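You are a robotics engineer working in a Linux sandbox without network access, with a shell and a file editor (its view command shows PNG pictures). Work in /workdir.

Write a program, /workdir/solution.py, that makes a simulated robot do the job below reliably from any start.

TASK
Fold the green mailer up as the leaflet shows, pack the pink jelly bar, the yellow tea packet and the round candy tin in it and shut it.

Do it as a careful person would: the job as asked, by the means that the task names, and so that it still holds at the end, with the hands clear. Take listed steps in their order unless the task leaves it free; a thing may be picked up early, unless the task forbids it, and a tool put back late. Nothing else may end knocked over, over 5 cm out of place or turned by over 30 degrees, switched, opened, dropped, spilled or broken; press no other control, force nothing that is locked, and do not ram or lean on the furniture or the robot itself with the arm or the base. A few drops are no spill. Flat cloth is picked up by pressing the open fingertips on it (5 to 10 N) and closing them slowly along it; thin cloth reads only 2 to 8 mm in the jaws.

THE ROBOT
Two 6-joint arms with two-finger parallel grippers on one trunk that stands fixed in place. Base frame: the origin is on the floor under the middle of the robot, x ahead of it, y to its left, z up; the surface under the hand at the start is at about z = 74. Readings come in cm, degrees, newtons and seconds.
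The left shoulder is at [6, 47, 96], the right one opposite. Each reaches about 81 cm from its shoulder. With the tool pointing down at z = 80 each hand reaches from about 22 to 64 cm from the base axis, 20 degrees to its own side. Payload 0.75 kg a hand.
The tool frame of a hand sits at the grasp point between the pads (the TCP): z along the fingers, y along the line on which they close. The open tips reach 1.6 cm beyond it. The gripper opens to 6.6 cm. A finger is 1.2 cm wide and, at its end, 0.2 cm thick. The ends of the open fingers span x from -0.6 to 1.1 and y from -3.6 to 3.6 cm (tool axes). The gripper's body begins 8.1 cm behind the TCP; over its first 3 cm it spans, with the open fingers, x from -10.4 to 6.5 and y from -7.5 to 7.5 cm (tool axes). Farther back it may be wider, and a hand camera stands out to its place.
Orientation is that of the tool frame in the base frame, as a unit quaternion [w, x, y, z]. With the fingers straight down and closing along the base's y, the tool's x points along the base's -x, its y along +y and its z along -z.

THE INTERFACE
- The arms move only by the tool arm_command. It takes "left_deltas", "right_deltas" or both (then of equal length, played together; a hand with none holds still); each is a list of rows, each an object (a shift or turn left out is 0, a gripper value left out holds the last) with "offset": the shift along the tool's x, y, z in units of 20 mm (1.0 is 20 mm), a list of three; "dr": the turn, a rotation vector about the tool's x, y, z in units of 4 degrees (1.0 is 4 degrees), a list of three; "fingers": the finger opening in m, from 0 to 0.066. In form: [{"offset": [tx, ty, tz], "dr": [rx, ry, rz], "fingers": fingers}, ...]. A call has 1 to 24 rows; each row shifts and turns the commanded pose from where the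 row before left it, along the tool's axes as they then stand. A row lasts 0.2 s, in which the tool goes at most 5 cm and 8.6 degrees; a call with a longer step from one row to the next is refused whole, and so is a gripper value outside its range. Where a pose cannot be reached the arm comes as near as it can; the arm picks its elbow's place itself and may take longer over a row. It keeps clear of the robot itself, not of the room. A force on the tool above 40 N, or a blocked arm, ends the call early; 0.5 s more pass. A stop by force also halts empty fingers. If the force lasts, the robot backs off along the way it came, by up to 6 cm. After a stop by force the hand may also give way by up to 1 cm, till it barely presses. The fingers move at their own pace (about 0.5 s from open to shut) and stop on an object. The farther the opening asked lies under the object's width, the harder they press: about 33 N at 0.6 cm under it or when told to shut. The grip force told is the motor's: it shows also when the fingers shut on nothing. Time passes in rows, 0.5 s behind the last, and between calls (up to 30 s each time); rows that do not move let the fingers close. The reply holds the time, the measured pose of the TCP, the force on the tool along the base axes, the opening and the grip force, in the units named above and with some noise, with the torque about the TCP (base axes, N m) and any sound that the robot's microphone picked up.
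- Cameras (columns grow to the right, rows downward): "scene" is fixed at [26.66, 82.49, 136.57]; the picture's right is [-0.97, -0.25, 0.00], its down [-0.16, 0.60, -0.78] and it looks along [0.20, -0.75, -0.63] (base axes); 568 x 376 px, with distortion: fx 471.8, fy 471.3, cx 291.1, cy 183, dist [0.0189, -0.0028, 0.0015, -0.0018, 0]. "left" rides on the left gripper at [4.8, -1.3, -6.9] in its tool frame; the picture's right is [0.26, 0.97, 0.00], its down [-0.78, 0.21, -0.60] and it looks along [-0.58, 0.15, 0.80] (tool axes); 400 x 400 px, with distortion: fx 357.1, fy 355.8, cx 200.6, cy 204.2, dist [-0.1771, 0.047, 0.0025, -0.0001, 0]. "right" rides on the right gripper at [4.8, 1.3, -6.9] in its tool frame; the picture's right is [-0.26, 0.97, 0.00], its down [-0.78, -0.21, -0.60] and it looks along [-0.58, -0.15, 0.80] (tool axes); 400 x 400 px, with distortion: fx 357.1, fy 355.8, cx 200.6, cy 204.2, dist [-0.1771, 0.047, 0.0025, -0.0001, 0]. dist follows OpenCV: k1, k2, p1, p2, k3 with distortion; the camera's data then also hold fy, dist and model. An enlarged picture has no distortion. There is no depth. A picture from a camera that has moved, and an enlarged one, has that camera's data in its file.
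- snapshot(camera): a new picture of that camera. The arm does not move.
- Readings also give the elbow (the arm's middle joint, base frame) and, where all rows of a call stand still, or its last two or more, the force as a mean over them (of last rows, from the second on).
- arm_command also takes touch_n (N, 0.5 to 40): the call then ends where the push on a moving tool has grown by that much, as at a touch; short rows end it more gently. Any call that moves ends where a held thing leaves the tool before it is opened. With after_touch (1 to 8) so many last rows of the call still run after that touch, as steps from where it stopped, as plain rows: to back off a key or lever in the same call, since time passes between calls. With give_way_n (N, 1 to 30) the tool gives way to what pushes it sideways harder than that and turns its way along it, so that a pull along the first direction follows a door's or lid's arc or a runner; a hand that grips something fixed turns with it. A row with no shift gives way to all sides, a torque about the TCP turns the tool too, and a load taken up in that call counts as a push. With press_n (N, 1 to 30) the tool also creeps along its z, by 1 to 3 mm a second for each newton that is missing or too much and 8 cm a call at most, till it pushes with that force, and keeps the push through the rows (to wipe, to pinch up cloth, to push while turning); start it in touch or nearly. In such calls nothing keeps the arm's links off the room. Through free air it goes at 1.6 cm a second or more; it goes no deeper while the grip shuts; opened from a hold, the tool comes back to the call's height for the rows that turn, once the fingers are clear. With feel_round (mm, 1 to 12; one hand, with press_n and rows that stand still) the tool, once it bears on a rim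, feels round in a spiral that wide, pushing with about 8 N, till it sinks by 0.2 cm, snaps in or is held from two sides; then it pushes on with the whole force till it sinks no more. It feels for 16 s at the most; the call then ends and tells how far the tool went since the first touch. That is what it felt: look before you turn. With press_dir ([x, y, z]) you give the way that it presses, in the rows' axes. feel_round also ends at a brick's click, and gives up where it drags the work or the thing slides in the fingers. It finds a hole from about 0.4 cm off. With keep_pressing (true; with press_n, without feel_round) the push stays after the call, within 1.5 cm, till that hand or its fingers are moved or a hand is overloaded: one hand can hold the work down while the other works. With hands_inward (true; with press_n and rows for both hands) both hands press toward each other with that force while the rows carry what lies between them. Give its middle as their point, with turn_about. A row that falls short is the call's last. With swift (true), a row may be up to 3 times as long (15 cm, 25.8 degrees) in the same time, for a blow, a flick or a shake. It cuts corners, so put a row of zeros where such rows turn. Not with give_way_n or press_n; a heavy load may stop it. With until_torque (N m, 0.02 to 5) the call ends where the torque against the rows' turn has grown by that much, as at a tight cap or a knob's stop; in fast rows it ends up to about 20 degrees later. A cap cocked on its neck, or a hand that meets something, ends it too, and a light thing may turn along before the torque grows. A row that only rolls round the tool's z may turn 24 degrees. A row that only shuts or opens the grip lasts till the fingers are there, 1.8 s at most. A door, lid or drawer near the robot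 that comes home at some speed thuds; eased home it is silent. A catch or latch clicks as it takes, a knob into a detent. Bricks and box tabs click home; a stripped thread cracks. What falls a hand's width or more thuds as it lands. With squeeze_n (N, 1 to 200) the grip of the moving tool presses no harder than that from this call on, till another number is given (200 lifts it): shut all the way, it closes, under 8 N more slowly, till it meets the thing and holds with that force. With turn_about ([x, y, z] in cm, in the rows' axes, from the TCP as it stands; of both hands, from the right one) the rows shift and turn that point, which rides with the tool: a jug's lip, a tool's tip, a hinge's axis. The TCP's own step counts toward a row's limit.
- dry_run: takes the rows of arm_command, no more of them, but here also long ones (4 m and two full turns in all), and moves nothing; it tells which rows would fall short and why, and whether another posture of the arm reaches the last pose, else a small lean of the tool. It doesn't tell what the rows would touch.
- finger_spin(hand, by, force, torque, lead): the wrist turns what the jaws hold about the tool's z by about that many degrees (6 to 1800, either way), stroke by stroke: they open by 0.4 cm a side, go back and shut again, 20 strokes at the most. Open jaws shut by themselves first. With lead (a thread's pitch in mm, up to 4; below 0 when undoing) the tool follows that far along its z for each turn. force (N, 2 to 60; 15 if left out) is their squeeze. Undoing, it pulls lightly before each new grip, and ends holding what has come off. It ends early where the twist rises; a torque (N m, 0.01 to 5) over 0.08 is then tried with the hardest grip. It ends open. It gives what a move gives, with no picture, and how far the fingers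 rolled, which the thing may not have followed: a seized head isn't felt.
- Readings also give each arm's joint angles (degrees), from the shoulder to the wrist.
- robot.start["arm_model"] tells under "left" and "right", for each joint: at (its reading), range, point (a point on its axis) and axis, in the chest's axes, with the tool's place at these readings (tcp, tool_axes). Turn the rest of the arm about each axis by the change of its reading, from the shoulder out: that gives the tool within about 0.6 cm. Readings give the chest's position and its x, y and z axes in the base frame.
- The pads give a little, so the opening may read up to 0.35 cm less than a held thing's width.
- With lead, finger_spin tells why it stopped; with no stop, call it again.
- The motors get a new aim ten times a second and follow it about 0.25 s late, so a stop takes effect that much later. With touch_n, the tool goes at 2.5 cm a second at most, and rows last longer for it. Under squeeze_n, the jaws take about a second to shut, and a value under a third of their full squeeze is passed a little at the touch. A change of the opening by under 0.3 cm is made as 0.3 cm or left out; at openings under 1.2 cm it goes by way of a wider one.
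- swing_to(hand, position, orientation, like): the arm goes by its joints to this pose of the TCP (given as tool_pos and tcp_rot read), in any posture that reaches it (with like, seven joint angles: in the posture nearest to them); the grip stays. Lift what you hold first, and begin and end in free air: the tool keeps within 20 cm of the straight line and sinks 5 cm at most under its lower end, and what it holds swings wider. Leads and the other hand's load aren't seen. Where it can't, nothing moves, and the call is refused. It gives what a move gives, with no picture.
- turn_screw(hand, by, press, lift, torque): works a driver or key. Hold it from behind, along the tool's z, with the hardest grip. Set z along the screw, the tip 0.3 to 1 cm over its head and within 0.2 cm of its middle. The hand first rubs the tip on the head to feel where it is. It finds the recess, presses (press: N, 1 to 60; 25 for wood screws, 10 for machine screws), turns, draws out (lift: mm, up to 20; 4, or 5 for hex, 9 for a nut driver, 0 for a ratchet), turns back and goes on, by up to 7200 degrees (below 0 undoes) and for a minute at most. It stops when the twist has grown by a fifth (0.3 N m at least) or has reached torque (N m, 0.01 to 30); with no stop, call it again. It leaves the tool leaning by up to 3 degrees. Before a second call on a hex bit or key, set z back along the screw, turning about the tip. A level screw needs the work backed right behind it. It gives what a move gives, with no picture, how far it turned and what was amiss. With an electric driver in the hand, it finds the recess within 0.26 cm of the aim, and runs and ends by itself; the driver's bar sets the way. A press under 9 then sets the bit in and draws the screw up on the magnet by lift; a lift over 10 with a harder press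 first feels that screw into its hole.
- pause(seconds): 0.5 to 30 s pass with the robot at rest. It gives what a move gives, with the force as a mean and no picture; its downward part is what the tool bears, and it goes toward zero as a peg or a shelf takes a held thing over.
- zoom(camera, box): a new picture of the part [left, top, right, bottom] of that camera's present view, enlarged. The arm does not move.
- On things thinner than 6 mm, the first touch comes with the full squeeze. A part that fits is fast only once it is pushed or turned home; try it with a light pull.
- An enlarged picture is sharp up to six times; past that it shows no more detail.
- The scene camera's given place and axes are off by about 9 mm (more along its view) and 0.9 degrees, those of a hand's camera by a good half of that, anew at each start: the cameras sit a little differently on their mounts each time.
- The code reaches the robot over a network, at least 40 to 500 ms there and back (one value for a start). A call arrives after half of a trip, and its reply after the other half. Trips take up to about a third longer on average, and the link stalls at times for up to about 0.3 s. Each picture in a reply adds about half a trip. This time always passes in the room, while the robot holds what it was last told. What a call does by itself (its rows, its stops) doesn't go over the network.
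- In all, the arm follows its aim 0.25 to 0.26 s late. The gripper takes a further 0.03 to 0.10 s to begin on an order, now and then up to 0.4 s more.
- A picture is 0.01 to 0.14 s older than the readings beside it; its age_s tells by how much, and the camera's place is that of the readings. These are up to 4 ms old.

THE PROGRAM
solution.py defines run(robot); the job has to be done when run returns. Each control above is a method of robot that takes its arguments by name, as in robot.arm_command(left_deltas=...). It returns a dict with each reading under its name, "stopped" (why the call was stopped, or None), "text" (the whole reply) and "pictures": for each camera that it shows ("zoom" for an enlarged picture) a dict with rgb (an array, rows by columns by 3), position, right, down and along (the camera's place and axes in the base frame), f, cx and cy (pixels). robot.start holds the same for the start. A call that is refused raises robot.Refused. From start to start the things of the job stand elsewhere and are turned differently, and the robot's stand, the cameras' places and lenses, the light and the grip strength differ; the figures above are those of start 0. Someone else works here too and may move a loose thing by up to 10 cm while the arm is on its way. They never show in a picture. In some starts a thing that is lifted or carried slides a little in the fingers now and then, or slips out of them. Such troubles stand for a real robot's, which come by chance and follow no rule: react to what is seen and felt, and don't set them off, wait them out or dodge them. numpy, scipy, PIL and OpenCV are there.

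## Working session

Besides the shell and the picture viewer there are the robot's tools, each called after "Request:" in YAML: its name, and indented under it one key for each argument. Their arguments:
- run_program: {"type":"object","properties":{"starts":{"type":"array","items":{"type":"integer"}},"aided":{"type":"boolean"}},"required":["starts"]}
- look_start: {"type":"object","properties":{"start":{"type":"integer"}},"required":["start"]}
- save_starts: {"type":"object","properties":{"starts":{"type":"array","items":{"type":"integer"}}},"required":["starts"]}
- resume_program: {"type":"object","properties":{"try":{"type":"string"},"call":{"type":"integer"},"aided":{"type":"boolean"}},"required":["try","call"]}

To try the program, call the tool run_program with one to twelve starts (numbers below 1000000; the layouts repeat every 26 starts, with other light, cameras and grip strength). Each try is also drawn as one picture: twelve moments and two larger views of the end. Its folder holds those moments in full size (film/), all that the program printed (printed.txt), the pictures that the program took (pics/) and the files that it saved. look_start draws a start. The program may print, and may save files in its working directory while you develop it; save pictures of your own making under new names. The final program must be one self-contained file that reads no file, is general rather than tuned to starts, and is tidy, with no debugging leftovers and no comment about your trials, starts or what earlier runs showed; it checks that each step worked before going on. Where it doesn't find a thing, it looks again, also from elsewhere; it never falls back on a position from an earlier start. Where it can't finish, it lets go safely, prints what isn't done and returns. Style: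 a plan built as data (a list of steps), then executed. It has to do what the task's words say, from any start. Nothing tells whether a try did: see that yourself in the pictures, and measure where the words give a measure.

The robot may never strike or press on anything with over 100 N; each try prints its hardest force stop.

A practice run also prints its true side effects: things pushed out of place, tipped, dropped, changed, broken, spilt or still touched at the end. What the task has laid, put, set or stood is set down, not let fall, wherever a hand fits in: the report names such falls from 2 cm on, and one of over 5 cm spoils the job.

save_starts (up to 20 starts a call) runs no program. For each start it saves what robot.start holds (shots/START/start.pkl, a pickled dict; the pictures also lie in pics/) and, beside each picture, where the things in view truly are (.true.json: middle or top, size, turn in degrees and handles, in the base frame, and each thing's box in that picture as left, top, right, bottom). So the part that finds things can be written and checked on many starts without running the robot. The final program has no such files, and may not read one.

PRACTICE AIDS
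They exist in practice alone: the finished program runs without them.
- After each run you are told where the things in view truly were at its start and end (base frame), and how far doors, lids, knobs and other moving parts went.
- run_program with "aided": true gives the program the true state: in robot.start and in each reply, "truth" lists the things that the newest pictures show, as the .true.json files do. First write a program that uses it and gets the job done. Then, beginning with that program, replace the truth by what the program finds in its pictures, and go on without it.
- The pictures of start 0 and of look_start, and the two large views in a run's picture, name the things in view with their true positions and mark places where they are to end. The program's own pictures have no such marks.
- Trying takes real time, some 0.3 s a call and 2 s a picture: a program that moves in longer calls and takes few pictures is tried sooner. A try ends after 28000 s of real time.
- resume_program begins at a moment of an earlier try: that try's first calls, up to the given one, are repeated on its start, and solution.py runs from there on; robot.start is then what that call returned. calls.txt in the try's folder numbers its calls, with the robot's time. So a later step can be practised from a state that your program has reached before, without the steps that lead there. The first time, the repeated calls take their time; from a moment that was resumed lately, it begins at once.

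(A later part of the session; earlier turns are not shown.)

```bash
cd /workdir && cat src/motion.py src/cell.py
```

```text
class Trouble(Exception):
    """A step did not work and cannot be repeated."""


class Stopped(Trouble):
    """A move was cut short."""


def off_body(hand, pose, opening, margin=0.0):
    x, _, z = apply(pose, hand_shape(hand, np.ceil(opening))[2]).T
    return not np.any((x < 17.8 + margin) & (z < 83.8 + margin))


class Arm:
    """Keeps track of one arm's commanded pose and aims past each joint's friction and sag."""

    def __init__(self, hand, start):
        self.hand = hand
        self.kin = Kinematics(hand, start)
        self.trim = np.zeros((2, 6))
        self.way = np.zeros(6)
        self.offset = np.zeros(6)
        self.read(start)
        self.aim = self.pose.copy()
        self.opening = 6.6
        self.goal = None
        self.unsure = True

    def read(self, reply):
        w, x, y, z = reply[self.hand + "_tcp_rot"]
        self.pose = frame(Rotation.from_quat([x, y, z, w]).as_matrix(), reply[self.hand + "_tool_pos"])
        self.q = self.kin.joints(reply[self.hand + "_joint angles"])
        solved = self.kin.solve(self.pose)
        if solved is not None and np.abs(solved - self.q).max() < np.radians(0.4):
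            self.q = (self.q + 2 * solved) / 3
        self.width = reply[self.hand + "_gripper_width"]
        self.force = np.array(reply[self.hand + "_force"])

    def lose(self):
        """After a stop the commanded pose is only roughly known."""
        self.aim, self.goal, self.unsure = self.kin.pose(self.q + self.lead(self.q, 0) / 2), None, True

    @property
    def true(self):
        return self.kin.pose(self.q + self.offset)

    def solve(self, pose):
        q = self.kin.solve(pose)
        return None if q is None else q - self.offset

    def allows(self, q, opening):
        """Whether the robot takes an aim for these true joint angles: in range and clear of its own body."""
        if q is None or np.any(np.abs(np.degrees(q - self.offset))[[1, 3, 4, 5]] > [69, 170, 120, 170]):
            return False
        return off_body(self.hand, self.kin.pose(q - self.offset), opening, 0.6)

    def lead(self, q, way):
        """How far the command must lie ahead of the joints for them to move this way (0: to rest)."""
        reach = np.hypot(*(self.kin.links(q)[1] - self.kin.shoulder)[:2])
        rising = np.radians([0.2, -0.15, 0.12, 0.2, 0.2, 0.2]) + self.trim[0]
        falling = np.radians([-0.18, -0.1 - 0.044 * reach, -0.7, -0.18, -0.33, -0.22]) + self.trim[1]
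        return (rising + falling) / 2 + way * (rising - falling) / 2

    def commands(self, last, path, rest):
        """Commanded poses that make the joints follow a path of joint angles."""
        aims = []
        for q in path:
            step = q - last
            moving = np.abs(step) > np.radians(0.03)
            self.way = np.where(moving, np.sign(step), self.way)
            last = np.where(moving, q, last)
            aims.append(self.kin.pose(q + self.lead(q, self.way)))
        if rest:
            aims += [aims[-1]] * 2 + [self.kin.pose(path[-1] + self.lead(path[-1], 0.4 * self.way))]
        return aims

    def learn(self, start, goal):
        """After a move through free air: take over part of what the joints have missed."""
        for j in np.flatnonzero(np.abs(self.q - start) > np.radians(0.15)):
            miss = np.clip(goal[j] - self.q[j], -0.006, 0.006)
            self.trim[0 if self.way[j] > 0 else 1, j] += 0.3 * miss
        self.trim = np.clip(self.trim, -0.01, 0.01)

    def row(self, aim, opening):
        shift = self.aim[:3, :3].T @ (aim[:3, 3] - self.aim[:3, 3])
        turn = np.degrees(rotvec(self.aim[:3, :3].T @ aim[:3, :3]))
        self.aim = aim
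        return {"offset": (shift / 2).tolist(), "dr": (turn / 4).tolist(), "fingers": float(np.clip(opening, 0, 6.6)) / 100}


class Arms:
    """Plays paths of tool poses, as the motors read them, on one or both arms."""

    def __init__(self, robot):
        self.robot = robot
        self.arm = {hand: Arm(hand, robot.start) for hand in HANDS}
        self.text = ""

    def __getitem__(self, hand):
        return self.arm[hand]

    def take(self, reply):
        for arm in self.arm.values():
            arm.read(reply)
        self.text += reply["text"]
        return reply

    def swing(self, hand, pose):
        """Go by the joints; this also sets the commanded pose to a known value."""
        x, y, z, w = Rotation.from_matrix(pose[:3, :3]).as_quat()
        arm = self.arm[hand]
        like = np.insert(np.degrees(arm.kin.solve(pose)) * arm.kin.sense, 2, 0.0)
        self.take(self.robot.swing_to(hand=hand, position=pose[:3, 3].tolist(), orientation=[w, x, y, z],
                                      like=like.tolist()))
        arm.aim, arm.goal, arm.unsure = pose.copy(), None, False

    def settle(self, hand):
        """In free air: where the hand is not where it was sent, set its commanded pose anew."""
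        arm = self.arm[hand]
        if arm.unsure or arm.goal is not None and np.any(np.array(gap(arm.kin.pose(arm.goal), arm.pose)) > (0.8, 2.5)):
            try:
                self.swing(hand, arm.kin.pose(arm.q + arm.lead(arm.q, 0)))
            except self.robot.Refused:
                arm.unsure = True
            arm.goal = arm.q

    def play(self, paths, openings=None, pushes=None, rest=True, free=False, **options):
        """Each path has one pose a row; openings (cm) are one value or one a row."""
        count = max(len(path) for path in paths.values())
        aims, grips, joints, before = {}, {}, {}, {}
        for hand, path in paths.items():
            arm = self.arm[hand]
            joints[hand] = [arm.solve(pose) for pose in list(path) + [path[-1]] * (count - len(path))]
            if any(q is None for q in joints[hand]):
                raise Trouble(f"the {hand} hand does not reach")
            for k, (point, force) in enumerate((pushes or {}).get(hand, [])):
                if np.any(force):
                    joints[hand][k] = joints[hand][k] + arm.kin.give(joints[hand][k] + arm.offset, point, force)
            joints[hand][len(path):] = [joints[hand][len(path) - 1]] * (count - len(path))
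            before[hand] = arm.q if arm.goal is None else arm.goal
            arm.goal = joints[hand][-1]
            aims[hand] = arm.commands(before[hand], joints[hand], rest)
            grip = list(np.atleast_1d((openings or {}).get(hand, arm.opening)))
            grips[hand] = grip + [grip[-1]] * (len(aims[hand]) - len(grip))
            if not all(off_body(hand, aim, width) for aim, width in zip(aims[hand], grips[hand])):
                arm.goal = None
                raise Trouble(f"the {hand} hand would meet the robot")
            arm.opening = grip[-1]
        rows = {hand: [] for hand in paths}
        for k in range(len(next(iter(aims.values())))):
            starts = {hand: self.arm[hand].aim for hand in paths}
            parts = int(max(max(d / 4.8, a / 8.3) for d, a in (gap(starts[h], aims[h][k]) for h in paths))) + 1
            for part in range(1, parts + 1):
                for hand in paths:
                    rows[hand].append(self.arm[hand].row(blend(starts[hand], aims[hand][k], part / parts), grips[hand][k]))
        total = len(next(iter(rows.values())))
        for chunk in np.array_split(np.arange(total), (total + 23) // 24):
            deltas = {hand + "_deltas": [rows[hand][k] for k in chunk] for hand in paths}
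            reply = self.take(self.robot.arm_command(**deltas, **options))
            if reply["stopped"] or "out of reach" in reply["text"]:
                slipped = "left the tool" in (reply["stopped"] or "")
                for hand in paths if slipped else HANDS:
                    self.arm[hand].lose()
                if slipped:
                    return reply
                raise Stopped(reply["stopped"] or "a hand fell short")
        if free:
            for hand in paths:
                self.arm[hand].learn(before[hand], joints[hand][-1])
        return reply


def line(A, B, step=3.0, turn=7.0):
    """Poses from A (left out) to B, at most step cm and turn degrees apart."""
    distance, angle = gap(A, B)
    count = int(max(distance / step, angle / turn)) + 1
    return [blend(A, B, (k + 1) / count) for k in range(count)]


def tool_axes(roll, lean=(0, 0)):
    """Fingers down with the hand's camera looking along the bearing roll (degrees); lean then moves
    the wrist over by so many degrees toward x and y."""
    return rot(np.radians([-lean[1], lean[0], 0])) @ rz(np.radians(roll)) @ np.diag([-1.0, 1.0, -1.0])


# A key is one pose of a hand in the mailer's frame: the place of a fingertip (finger -1 or 1; 0 is midway between
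# them), the hand's roll and lean, the opening, and the force with which the tip pushes.
POINT, ROLL, LEAN, OPENING, FINGER, PUSH = slice(0, 3), 3, slice(4, 6), 6, 7, slice(8, 11)
OPEN = 6.6


def key(point, roll=0, lean=(0, 0), opening=0, finger=0, push=(0, 0, 0)):
    return np.array([*point, roll, *lean, opening, finger, *push], float)


def moved(k, shift=(0, 0, 0), push=(0, 0, 0), opening=None):
    return key(k[POINT] + shift, k[ROLL], k[LEAN], k[OPENING] if opening is None else opening, k[FINGER], push)


def mirror(k, side):
    return k * [1, side, 1, side, 1, side, 1, side, 1, side, 1]


def key_pose(k):
    R = tool_axes(k[ROLL], k[LEAN])
    return frame(R, k[POINT] - R @ (TIP + [0, k[FINGER] * k[OPENING] / 2, 0]))


def carried(k, T):
    """The key after a rigid motion."""
    axes = T[:3, :3] @ tool_axes(k[ROLL], k[LEAN])
    lean = np.degrees(np.arccos(min(-axes[2, 2], 1))) * unit(1e-9 - axes[:2, 2])
    rest = tool_axes(k[ROLL], lean).T @ axes
    return key(apply(T, k[POINT]), k[ROLL] - np.degrees(np.arctan2(rest[1, 0], rest[0, 0])), lean,
               k[OPENING], k[FINGER], k[PUSH])


def turned(k, point, turn):
    """The key turned about a point by a rotation vector (degrees)."""
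    R = rot(np.radians(turn))
    return carried(k, frame(R, point - R @ point))


def set_on(k, level, force=0):
    """The key raised or lowered till the fingers bear on this level."""
    lowest = apply(key_pose(k), np.vstack(hand_hulls("left", k[OPENING])[:2]))[:, 2].min()
    return moved(k, (0, 0, level - lowest), (0, 0, -force))


def between(a, b, step, turn):
    count = int(max(np.linalg.norm(b[POINT] - a[POINT]) / step, gap(key_pose(a), key_pose(b))[1] / turn,
                    abs(b[ROLL] - a[ROLL]) / turn, abs(b[OPENING] - a[OPENING]) / 1.6,
                    np.abs(b[PUSH] - a[PUSH]).max() / 6)) + 1
    return [a + (b - a) * (k + 1) / count for k in range(count)]


def standing(place):
    """The mailer's frame for a place on the table (x, y, heading)."""
    return frame(rz(np.radians(place[2])), (*place[:2], TABLE_Z))


def other(hand):
    return HANDS[hand == "left"]


class Cell:
    """Both arms, what is known of the things on the table, and moves among them."""

    HOME = {"left": frame(tool_axes(0), (24, 52, 96)), "right": frame(tool_axes(0), (28, -30, 100))}

    def __init__(self, robot):
        self.robot = robot
        self.arms = Arms(robot)
        self.box = np.eye(4)
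        self.folds = {}
        self.things = {}
        self.keys = {}
        self.load = {}
        self.leaflet_x = 59.0

    def obstacles(self, hand):
        frames = panel_frames(self.folds, self.box)
        arm = self.arms[other(hand)]
        elbow, wrist, pose = arm.kin.links(arm.q + arm.offset)
        forearm = np.linspace(wrist, elbow, 12)[:, None] + 4 * np.vstack([np.eye(3), -np.eye(3)])
        body = apply(pose, hand_shape(arm.hand, round(arm.opening))[2])
        return np.vstack([apply(frames[name], points) for name, points in CARD_POINTS.items()]
                         + [body, forearm.reshape(-1, 3), *self.things.values()])

    def clearance(self, hand, pose, opening, cloud):
        planes, corners, _ = hand_shape(hand, round(2 * max(opening, self.arms[hand].width * (hand in self.load))) / 2)
        if hand in self.load:
            planes, corners = planes + [self.load[hand][0]], np.vstack([corners, self.load[hand][1]])
        local = apply(inverse(pose), cloud)
        local = local[(np.abs(local - [-2.5, 0, -9]) < [13, 11, 14]).all(axis=1)]
        x, _, z = apply(pose, corners).T
        gaps = [3.0, z.min() - TABLE_Z, (self.leaflet_x + 0.3 * (z - TABLE_Z) - x).min()]
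        if len(local):
            gaps += [(local @ part[:, :3].T + part[:, 3]).max(axis=1).min() for part in planes]
        return min(gaps)

    def route(self, hand, goal, opening):
        """Joint paths through free air from where the hand is to a pose: away, across, and in."""
        arm, cloud = self.arms[hand], self.obstacles(hand)
        ends = [arm.q + arm.offset, arm.kin.solve(goal)]
        if not arm.allows(ends[1], opening):
            raise Trouble(f"the {hand} hand does not reach")
        openings = [arm.opening, opening]

        def stretch(a, b):
            fine = [arm.kin.pose(a + (b - a) * t) for t in np.linspace(0, 1, 5)]
            count = int(4 * max(max(d / 3.8, t / 7.6) for d, t in map(gap, fine, fine[1:]))) + 1
            return list(np.linspace(a, b, count + 1)[1:])

        def free(a, b, widths, margins):
            count = 2 * len(stretch(a, b))
            for t in np.random.default_rng(0).permutation(count) + 1:
                q = a + (b - a) * t / count
                margin = margins[0] + (margins[1] - margins[0]) * t / count
                if any(not arm.allows(q, w) or self.clearance(hand, arm.kin.pose(q), w, cloud) < margin for w in widths):
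                    return False
            return True

        gates = []
        for q, width in zip(ends, openings):
            pose = arm.kin.pose(q)
            near = min(self.clearance(hand, pose, width, cloud) - 0.3, 1.2)
            inward = unit((arm.kin.shoulder - pose[:3, 3]) * [1, 1, 0])
            shifts = [UP * up - pose[:3, 2] * back + inward * pull
                      for up, back, pull in product((0, 2.5, 6, 11, 17), (0, 3, 8), (0, 6))]
            tries = [(np.linalg.norm(s), arm.kin.solve(frame(pose[:3, :3], pose[:3, 3] + s))) for s in shifts]
            gates.append([(cost, gate) for cost, gate in tries
                          if arm.allows(gate, width) and free(q, gate, [width], (min(near, 0.3), 1.2))])
        pairs = sorted(product(*gates), key=lambda pair: pair[0][0] + pair[1][0])
        for middle in ([], [arm.kin.solve(self.HOME[hand])]):
            for (_, first), (_, last) in pairs:
                stops = [first, *middle, last]
                if all(free(a, b, set(openings), (1.2, 1.2)) for a, b in zip(stops, stops[1:])):
                    away = stretch(ends[0], first) if first is not ends[0] else []
                    across = sum((stretch(a, b) for a, b in zip(stops, stops[1:])), [])
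                    path = away + across + stretch(last, ends[1])
                    return [arm.kin.pose(q) for q in path], [openings[0]] * len(away) + [opening]
        raise Trouble(f"the {hand} hand finds no free way")

    def reach(self, hand, pose, opening):
        self.arms.settle(hand)
        path, openings = self.route(hand, pose, opening)
        self.arms.play({hand: path}, {hand: openings}, free=True)

    def travel(self, hand, k):
        self.reach(hand, self.box @ key_pose(k), k[OPENING])
        self.keys[hand] = k

    def park(self, hand, opening=OPEN):
        self.reach(hand, self.HOME[hand], opening)

    def follow(self, hand, keys, step=1.5, turn=7.5, grip=None, rest=False, **options):
        """Move from the hand's last key through these, pushing as they say."""
        rows = []
        for k in keys:
            rows += between(self.keys[hand], k, step, turn)
            self.keys[hand] = k
        self.arms.play({hand: [self.box @ key_pose(k) for k in rows]},
                       {hand: [k[OPENING] for k in rows] if grip is None else grip},
                       {hand: [(apply(self.box, k[POINT]), self.box[:3, :3] @ k[PUSH]) for k in rows]}, rest, **options)

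    def regrip(self, hand):
        """Note where a gripping hand truly is on the mailer."""
        k = self.keys[hand]
        self.keys[hand] = carried(k, inverse(self.box) @ self.arms[hand].true @ inverse(key_pose(k)))
        return self.keys[hand]

    def play(self, moves):
        for hand, keys, options in moves:
            if options is None:
                self.travel(hand, keys[0])
            else:
                self.follow(hand, keys, **options)

    def room(self, moves, places, detail=False):
        """For each place of the mailer (x, y, heading), the least room (cm) that these moves would have."""
        boxes = np.array([standing(place) for place in places])

        def placed(points):
            x, y = (boxes[:, :2, :2] @ points[:, :2].T + places[:, :2, None]).transpose(1, 0, 2)
            return x, y, points[:, 2] + TABLE_Z

        def off_board(x, y, z):
            u, v = (np.abs(row[0] * x + row[1] * y + row[3]) for row in inverse(self.board)[:2])
            return np.minimum(np.maximum(np.maximum(u - 6, v - 12.5), z - TABLE_Z - 1),
                              np.maximum(np.maximum(u - 4, v - 11), z - TABLE_Z - 2.8)).min(axis=1)

        frames = panel_frames(self.folds)
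        x, y, z = placed(np.vstack([apply(frames[name], np.insert(PANELS[name][3], 2, 0, axis=1)) for name in NAMES]))
        rooms = {'card-body': np.maximum(x - 17.5, z - 84).min(axis=1), 'card-leaflet': (self.leaflet_x + 0.3 * (z - TABLE_Z) - x).min(axis=1) + 1,
                 'card-board': off_board(x, y, z) - 0.5, 'edge': places[:, 0] - self.table_x - 3}
        for hand in HANDS:
            arm = self.arms[hand]
            keys = []
            for mover, stops, options in moves:
                for k in stops if mover == hand else ():
                    keys += [k] if options is None or not keys else between(keys[-1], k, 6, 15)
            keys = np.array(keys)
            if not len(keys):
                continue
            poses = np.array([key_pose(k) for k in keys])
            q, spare = arm.kin.solve_all(boxes[:, None] @ poses)
            q = np.degrees(q - arm.offset)
            rooms[hand + '-reach'] = np.minimum((spare - 1) / 1.5, (68.5 - q[..., 1]) / 2).min(axis=1)
            rooms[hand + '-roll'] = (170 - np.abs(q[..., [3, 5]]).max(axis=(1, 2))) / 5
            rooms[hand + '-pitch'] = np.minimum(q[..., 4] - 8, 120 - q[..., 4]).min(axis=1) / 3
            points = np.vstack([apply(pose, hand_shape(hand, round(k[OPENING]))[1]) for pose, k in zip(poses, keys)])
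            x, y, z = placed(points[points[:, 2] < 14])
            rooms[hand + '-body'] = np.maximum(x - 18.4, z - 84.4).min(axis=1)
            rooms[hand + '-leaflet'] = (self.leaflet_x + 0.3 * (z - TABLE_Z) - x).min(axis=1)
            rooms[hand + '-board'] = off_board(x, y, z)
            pressing = keys[keys[:, PUSH][:, 2] < 0]
            if len(pressing):
                rooms[hand + '-edge'] = placed(pressing[:, POINT])[0].min(axis=1) - self.table_x + 1
        return rooms if detail else np.min(list(rooms.values()), axis=0)

    def place(self):
        return np.array([*self.box[:2, 3], np.degrees(np.arctan2(self.box[1, 0], self.box[0, 0]))])

    def slide(self, place):
        """Press the flat blank with a fingertip of each hand and draw it to a place."""
        start = self.place()
        places = np.linspace(start, place, int(np.linalg.norm((place - start) / [1.2, 1.2, 4])) + 2)
        for step in places[1:-1]:
            x = apply(standing((0, 0, step[2])), np.vstack(list(CARD_POINTS.values())))[:, 0]
            step[0] = min(max(step[0], 17.5 - x.min()), self.leaflet_x + 0.3 - x.max())
        paths = {}
        for hand, side, lean in (("left", 1, 10), ("right", -1, 30)):
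            arm = self.arms[hand]
            for x, y in ((0, 11), (3, 11), (8, 10), (0, 17), (15, 6)):
                k = set_on(key((0, 0, 0), 0, (5, side * lean)), CARD)
                points = np.array([apply(standing(step), (x, side * y, 0)) for step in places])
                points += 0.03 * (points - points[0])
                poses = [frame(p=point) @ key_pose(k) for point in points]
                if points[:, 0].min() > self.table_x + 1.5 and all(arm.allows(arm.kin.solve(pose), 0) for pose in poses):
                    paths[hand] = poses, points
                    break
            else:
                raise Trouble(f"the {hand} hand finds no place to draw the mailer by")
        for hand, (poses, _) in paths.items():
            self.reach(hand, frame(p=2 * UP) @ poses[0], 0)
        hands = list(paths)

        def go(rows, forces):
            self.arms.play(rows, None, {hand: [(apply(pose, TIP), force) for pose, force in zip(rows[hand], forces[hand])]
                                        for hand in hands}, rest=False)

        go({hand: [frame(p=UP) @ paths[hand][0][0]] + [paths[hand][0][0]] * 4 for hand in hands},
           {hand: np.outer((0, 0, 5, 9, 9), -UP) for hand in hands})
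        rows = {hand: paths[hand][0][1:] for hand in hands}
        pulls = {hand: [4 * unit(step + 1e-6) - 9 * UP for step in np.diff(paths[hand][1], axis=0)] for hand in hands}
        for _ in range(3):
            go(rows, pulls)
            misses = {hand: (apply(paths[hand][0][-1], TIP) - apply(self.arms[hand].true, TIP)) * [1, 1, 0] for hand in hands}
            if max(map(np.linalg.norm, misses.values())) < 0.4:
                break
            rows = {hand: [frame(p=misses[hand]) @ rows[hand][-1]] * 3 for hand in hands}
            pulls = {hand: pulls[hand][-1:] * 3 for hand in hands}
        go({hand: [frame(p=up * UP) @ self.arms[hand].true for up in (0, 0, 1, 2)] for hand in hands},
           {hand: np.outer((6, 0, 0, 0), -UP) for hand in hands})
        self.box = standing(place)

    def drag(self, hand, place, followed=False):
        """Draw the mailer to a place with the hand that grips it; the other hand may keep its place on it."""
        start = self.place()
        places = np.linspace(start, place, int(np.linalg.norm((place - start) / [1.5, 1.5, 5])) + 2)
        self.arms.play({h: [standing(step) @ key_pose(moved(self.keys[h], 0.3 * UP)) for step in places]
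                        + [standing(place) @ key_pose(self.keys[h])] for h in (HANDS if followed else [hand])})
        self.box = standing(place)

    def spot(self, moves, enough=3.0):
        """A place near the mailer's present one where these moves have room."""
        here = self.place()
        places = np.array(list(product(np.arange(26, 49, 2.0), np.arange(0, 30, 3.0), range(-50, 51, 10))))
        for fine in (False, True):
            places = np.vstack([here, places])
            effort = np.linalg.norm((places - here) / [1, 1, 4], axis=1)
            worth = np.minimum(self.room(moves, places), enough) - 0.03 * effort
            best = places[np.argsort(-worth)[:4]]
            places = (best[:, None] + list(product((-1, 0, 1), (-1.5, 0, 1.5), (-5, 0, 5)))).reshape(-1, 3)
        return best[0]

    def bring(self, hand, moves, followed=False):
        """With the hand that grips it, bring the mailer to where these moves have room."""
        place = self.spot([to(h, self.keys[h]) for h in (HANDS if followed else [hand])] + moves)
        if np.any(place != self.place()):
            self.drag(hand, place, followed)
        self.look()
```

```bash
cd /workdir && cat src/vision.py
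```

```text
class View:
    """A picture without lens distortion, with the camera's stated pose and a map of the green card."""

    def __init__(self, picture):
        rgb = np.ascontiguousarray(picture["rgb"])
        self.K = np.array([[picture["f"], 0, picture["cx"]], [0, picture.get("fy", picture["f"]), picture["cy"]], [0, 0, 1]])
        if "dist" in picture:
            rgb = cv2.undistort(rgb, self.K, np.array(picture["dist"], float))
        self.rgb = rgb
        self.height, self.width = rgb.shape[:2]
        u, _, vt = np.linalg.svd(np.array([picture["right"], picture["down"], picture["along"]], float).T)
        self.stated = frame(u @ vt, picture["position"])
        self.pose = self.stated.copy()
        self.hidden = rgb.max(axis=2) == 0
        r, g, b = cv2.GaussianBlur(rgb.astype(np.float32), (0, 0), 0.7).transpose(2, 0, 1)
        excess = np.minimum(g - r, g - (r + b) / 2)
        self.green = (excess > 0.12 * g + 2.5) & (g - b > 0.04 * g)
        core = cv2.erode(self.green.astype(np.uint8), np.ones((3, 3))).astype(np.float32)
        level = cv2.GaussianBlur(excess * core, (0, 0), 3) / (cv2.GaussianBlur(core, (0, 0), 3) + 1e-4)
        self.soft = np.where(level > 4, np.clip(excess / np.maximum(level, 4), 0, 1), 0).astype(np.float32)
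        self.dark = cv2.morphologyEx(((g < 80) & ~self.green).astype(np.uint8), cv2.MORPH_OPEN, np.ones((13, 13))) > 0

    def evidence(self):
        """For each pixel: 1 for green card, -1 for anything else, 0 where the robot may hide it."""
        return np.where(self.hidden | self.dark, 0, 2 * self.soft - 1).astype(np.float32)

    def project(self, points, pose=None):
        local = apply(inverse(self.pose if pose is None else pose), points)
        return local[..., :2] / np.maximum(local[..., 2:], 0.5) * np.diag(self.K)[:2] + self.K[:2, 2]

    def rays(self, pixels):
        flat = (np.asarray(pixels, float) - self.K[:2, 2]) / np.diag(self.K)[:2]
        return np.concatenate([flat, np.ones_like(flat[..., :1])], axis=-1) @ self.pose[:3, :3].T

    def on_level(self, pixels, z):
        rays = self.rays(pixels)
        return self.pose[:3, 3] + rays * ((z - self.pose[2, 3]) / np.minimum(rays[..., 2:], -1e-3))

    def sample(self, image, pixels, outside=0):
        pixels = np.asarray(pixels, np.float32).reshape(len(pixels), -1, 2)
        return cv2.remap(image.astype(np.float32), pixels[..., 0], pixels[..., 1], cv2.INTER_LINEAR, borderValue=outside)

    def hide(self, hulls, margin):
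        """Mark what these convex bodies cover."""
        mask = np.zeros((self.height, self.width), np.uint8)
        for hull in hulls:
            outline = cv2.convexHull(np.clip(self.project(hull), -5000, 5000).astype(np.int32))
            cv2.fillConvexPoly(mask, outline, 1)
        self.hidden = self.hidden | (cv2.distanceTransform(1 - mask, cv2.DIST_L2, 3) <= margin)


def match_edges(view, frames, reach):
    """Pairs the mailer's visible edge points with green borders in the picture, up to reach pixels away.
    Gives their sample numbers, flat places, normals in the picture, found pixels, and the numbers looked for."""
    eye = view.pose[:3, 3]
    T = np.array([frames[name] for name in NAMES])[EDGE_PANEL]
    above = np.einsum("ni,ni->n", T[:, :3, 2], eye - T[:, :3, 3]) > CARD / 2
    flat = np.c_[EDGE_POINT, np.where(above, CARD, 0.0), np.ones(len(T))]
    points = np.einsum("nij,nj->ni", T, flat)[:, :3]
    outward = np.einsum("nij,nj->ni", T[:, :3, :2], EDGE_OUT)
    pixels = view.project(points)
    along = view.project(points + 0.1 * np.cross(T[:, :3, 2], outward)) - pixels
    normal = along[:, ::-1] * [1, -1] / (np.linalg.norm(along, axis=1, keepdims=True) + 1e-9)
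    normal *= np.sign(np.sum(normal * (view.project(points + 0.1 * outward) - pixels), axis=1))[:, None]
    keep = np.flatnonzero((pixels > 4).all(axis=1) & (pixels < [view.width - 5, view.height - 5]).all(axis=1))
    if len(keep):
        probes = pixels[keep, None] + normal[keep, None] * np.array([-2.5, -0.7, 0.9, 2.2])[:, None]
        depth, green = (v.reshape(-1, 4) for v in cast(frames, eye, view.rays(probes).reshape(-1, 3)))
        own = (points[keep] - eye) @ view.pose[:3, 2]
        clear = view.sample(view.hidden, probes).max(axis=1) == 0
        keep = keep[clear & green[:, :2].all(axis=1) & ~green[:, 2:].any(axis=1) & (np.abs(depth[:, 1] - own) < 0.5)]
    if not len(keep):
        return keep, flat[keep], normal[keep], pixels[keep], keep
    steps = np.arange(-reach - 3, reach + 3.01, 0.5)
    trail = pixels[keep, None] + normal[keep, None] * steps[:, None]
    profile = view.sample(view.soft, trail)
    blocked = view.sample(view.hidden | view.dark, trail, 1) > 0
    fall = (profile[:, :-8] + profile[:, 1:-7] - profile[:, 7:-1] - profile[:, 8:]) / 2
    fall[blocked[:, :-8] | blocked[:, 8:]] = 0
    best = np.argmax(fall * np.exp(-0.5 * (steps[4:-4] / reach) ** 2), axis=1)
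    rows = np.arange(len(keep))
    window = profile[rows[:, None], best[:, None] + np.arange(9)]
    drop = np.maximum(window[:, :-1] - window[:, 1:], 0) ** 2
    offset = steps[best] + (drop @ (np.arange(8) * 0.5 + 0.25)) / (drop.sum(axis=1) + 1e-9)
    good = fall[rows, best] > 0.45
    hit = keep[good]
    return hit, flat[hit], normal[hit], pixels[hit] + normal[hit] * offset[good, None], keep


def edge_errors(view, pose, frames, match):
    numbers, flat, normal, found = match[:4]
    T = np.array([frames[name] for name in NAMES])[EDGE_PANEL[numbers]]
    return np.sum((view.project(np.einsum("nij,nj->ni", T, flat)[:, :3], pose) - found) * normal, axis=1)


def refine(values, spread, errors, matcher, reaches):
    """Robust least squares round a prior (values, spread), matching anew for each reach.
    Gives the new values and their covariance."""
    prior, values = np.array(values, float), np.array(values, float)
    information = np.diag(1 / np.array(spread, float) ** 2) if np.ndim(spread) == 1 else np.linalg.inv(spread)
    nudge = 1e-3 * np.sqrt(np.diag(np.linalg.inv(information)))
    for reach in reaches:
        matches = matcher(values, reach)
        error = errors(values, matches)
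        slope = np.array([(errors(values + np.eye(len(values))[k] * nudge[k], matches) - error) / nudge[k]
                          for k in range(len(values))]).T
        step = np.zeros(len(values))
        for scale in np.geomspace(max(reach / 2, 1.0), max(reach / 6, 0.8), 5):
            weight = 1 / (1 + ((error + slope @ step) / scale) ** 2) ** 2 / (2 * scale) ** 2
            normal = slope.T @ (slope * weight[:, None]) + information
            step = -np.linalg.solve(normal, slope.T @ (weight * error) + information @ (values - prior))
        values = values + step
    return values, np.linalg.inv(normal)


def nudged(pose, change):
    """The pose shifted and turned (base axes) about its own origin."""
    return frame(rot(change[3:]) @ pose[:3, :3], pose[:3, 3] + change[:3])


def level_grid(centre, span, step):
    """Points of a square on the table, as rows (y) by columns (x)."""
    ticks = np.arange(-span, span + step / 2, step)
    x, y = np.meshgrid(centre[0] + ticks, centre[1] + ticks)
    return np.dstack([x, y, np.full_like(x, TABLE_Z + CARD)])


def find_blank(views, centre, span, headings, step=0.5):
    """The place of the flat blank that best covers the green in these views, and how much of it (cm2) is seen."""
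    grid = level_grid(centre, span + 28, step)
    evidence = np.clip(sum(view.sample(view.evidence(), view.project(grid)) for view in views), -1, 1)
    local = level_grid((0, 0), 28, step)[..., :2]
    best = []
    for heading in headings:
        shape = (panel_at(local @ rz(np.radians(heading))[:2, :2]) >= 0).astype(np.float32)
        _, score, _, corner = cv2.minMaxLoc(cv2.matchTemplate(evidence, shape, cv2.TM_CCORR))
        best.append((score * step ** 2, *(np.array(centre[:2]) - span + step * np.array(corner)), heading))
    return np.array(max(best)[1:]), max(best)[0]


def finger_outline(hand):
    """Points on the outline that the open fingers show to the hand's camera (tool frame)."""
    points = []
    for sign, upper, lower, taper, rim, flare in (
            (1, (0.76, 3.3, 1.67), (-0.26, 3.3, 1.72), -0.102, 0.11, (0.206, 0.411, -1)),
            (-1, (0.74, 3.3, 1.7), (-0.27, 3.3, 1.76), -0.214, 0.08, (0.197, 0.448, -1))):
        edges = [np.linspace(upper, lower, 7)[1:-1], lower + np.outer(np.linspace(0.3, 3.5, 8), (taper, 0, -1)),
                 np.add(upper, (0, rim, 0)) + np.outer(np.linspace(0.3, 2.2, 6), flare)]
        points.append(np.vstack(edges) * [1, sign if hand == "right" else -sign, 1])
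    return np.vstack(points)


def find_mount(hand, views, mount):
    """From the fingers, which stay dark in all views: how the camera truly sits on the hand, and what they hide."""
    bright = cv2.GaussianBlur(np.sort([view.rgb.max(axis=2) for view in views], axis=0)[-2], (0, 0), 0.8)
    level = cv2.threshold(bright, 0, 1, cv2.THRESH_OTSU)[0]
    labels = cv2.connectedComponents(cv2.morphologyEx((bright < level).astype(np.uint8), cv2.MORPH_OPEN, np.ones((5, 5))))[1]
    mask = np.isin(labels, 1 + np.argsort(-np.bincount(labels.ravel())[1:])[:2]).astype(np.uint8)
    distance = cv2.distanceTransform(1 - mask, cv2.DIST_L2, 5) - cv2.distanceTransform(mask, cv2.DIST_L2, 5) + mask - 0.5
    spread, outline = np.array([0.45, 0.3, 0.6, 0.005, 0.005, 0.005]), finger_outline(hand)

    def errors(change):
        pixels = views[0].project(outline, nudged(mount, change * spread))
        return np.r_[map_coordinates(distance, pixels.T[::-1], order=1, mode="nearest") / 1.5, change]

    return least_squares(errors, np.zeros(6), loss="soft_l1").x * spread, cv2.dilate(mask, np.ones((9, 9))) > 0


def sight_on_blank(view, place):
    """The camera's pose in the flat blank's frame and its covariance, or None where the picture doesn't tell."""
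    place, seen = find_blank([view], place, 8, place[2] + np.arange(-14, 15, 2))
    start, frames = inverse(standing(place)) @ view.pose, panel_frames({})
    sight = copy(view)

    def matcher(change, reach):
        sight.pose = nudged(start, change)
        return match_edges(sight, frames, reach)

    change, covariance = refine(np.zeros(6), [2, 2, 1.5, 0.06, 0.06, 0.03], lambda change, match: edge_errors(
        sight, nudged(start, change), frames, match), matcher, [20, 14, 10, 6, 4, 3, 3])
    match = matcher(change, 3)
    good = np.sum(np.abs(edge_errors(sight, sight.pose, frames, match)) < 1.2)
    return (sight.pose, covariance) if seen > 60 and good > max(40, 0.6 * len(match[4])) else None


def fit_arms(sights, mounts, place):
    """The joints' offsets and the cameras' mounts that explain the sights (arm, joints, mount, pose, covariance)
    of one blank. Gives them for each hand, the blank's place, and each sight's misfit."""
    spread = np.r_[np.tile(np.r_[np.radians([1, 0.8, 0.8, 3, 2, 3]), 0.12, 0.1, 0.15, [0.006] * 3], 2), 5, 5, 10]
    prior = np.r_[np.zeros(6), mounts["left"], np.zeros(6), mounts["right"], place]
    play = np.diag([0.06] * 3 + [0.002] * 3) ** 2
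    whiten = [np.linalg.inv(np.linalg.cholesky(sight[4] + play)) for sight in sights]

    def misfits(values):
        found = []
        for (arm, q, mount, pose, _), scale in zip(sights, whiten):
            own = values[:12] if arm.hand == "left" else values[12:24]
            camera = inverse(standing(values[24:])) @ arm.kin.pose(q + own[:6]) @ nudged(mount, own[6:])
            found.append(scale @ np.r_[camera[:3, 3] - pose[:3, 3], rotvec(camera[:3, :3] @ pose[:3, :3].T)])
        return np.array(found)

    weights, steps = np.ones((len(sights), 1)), np.zeros(len(prior))
    for _ in range(4):
        steps = least_squares(lambda x: np.r_[(weights * misfits(prior + x * spread)).ravel(), x], steps).x
        misfit = np.sqrt(np.mean(misfits(prior + steps * spread) ** 2, axis=1))
        weights = 1 / np.sqrt(1 + (misfit[:, None] / 2) ** 4)
    values = prior + steps * spread
    return {"left": values[:12], "right": values[12:24]}, values[24:], misfit


def aimed(hand, target, bearing, elevation, distance, spin=0):
    """The tool's pose from which its camera sees a point between the fingertips, looking along this bearing."""
    eye = np.array([4.8, -1.3 if hand == "left" else 1.3, -6.9])
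    gaze = unit(TIP - eye)
    x, y, z = tool_axes(0) @ gaze
    R = (rz(np.radians(bearing)) @ ry(np.radians(elevation)) @ rx(np.radians(spin)) @ ry(np.arcsin(z))
         @ rz(-np.arctan2(y, x)) @ tool_axes(0))
    return frame(R, target - R @ (eye + distance * gaze))
```

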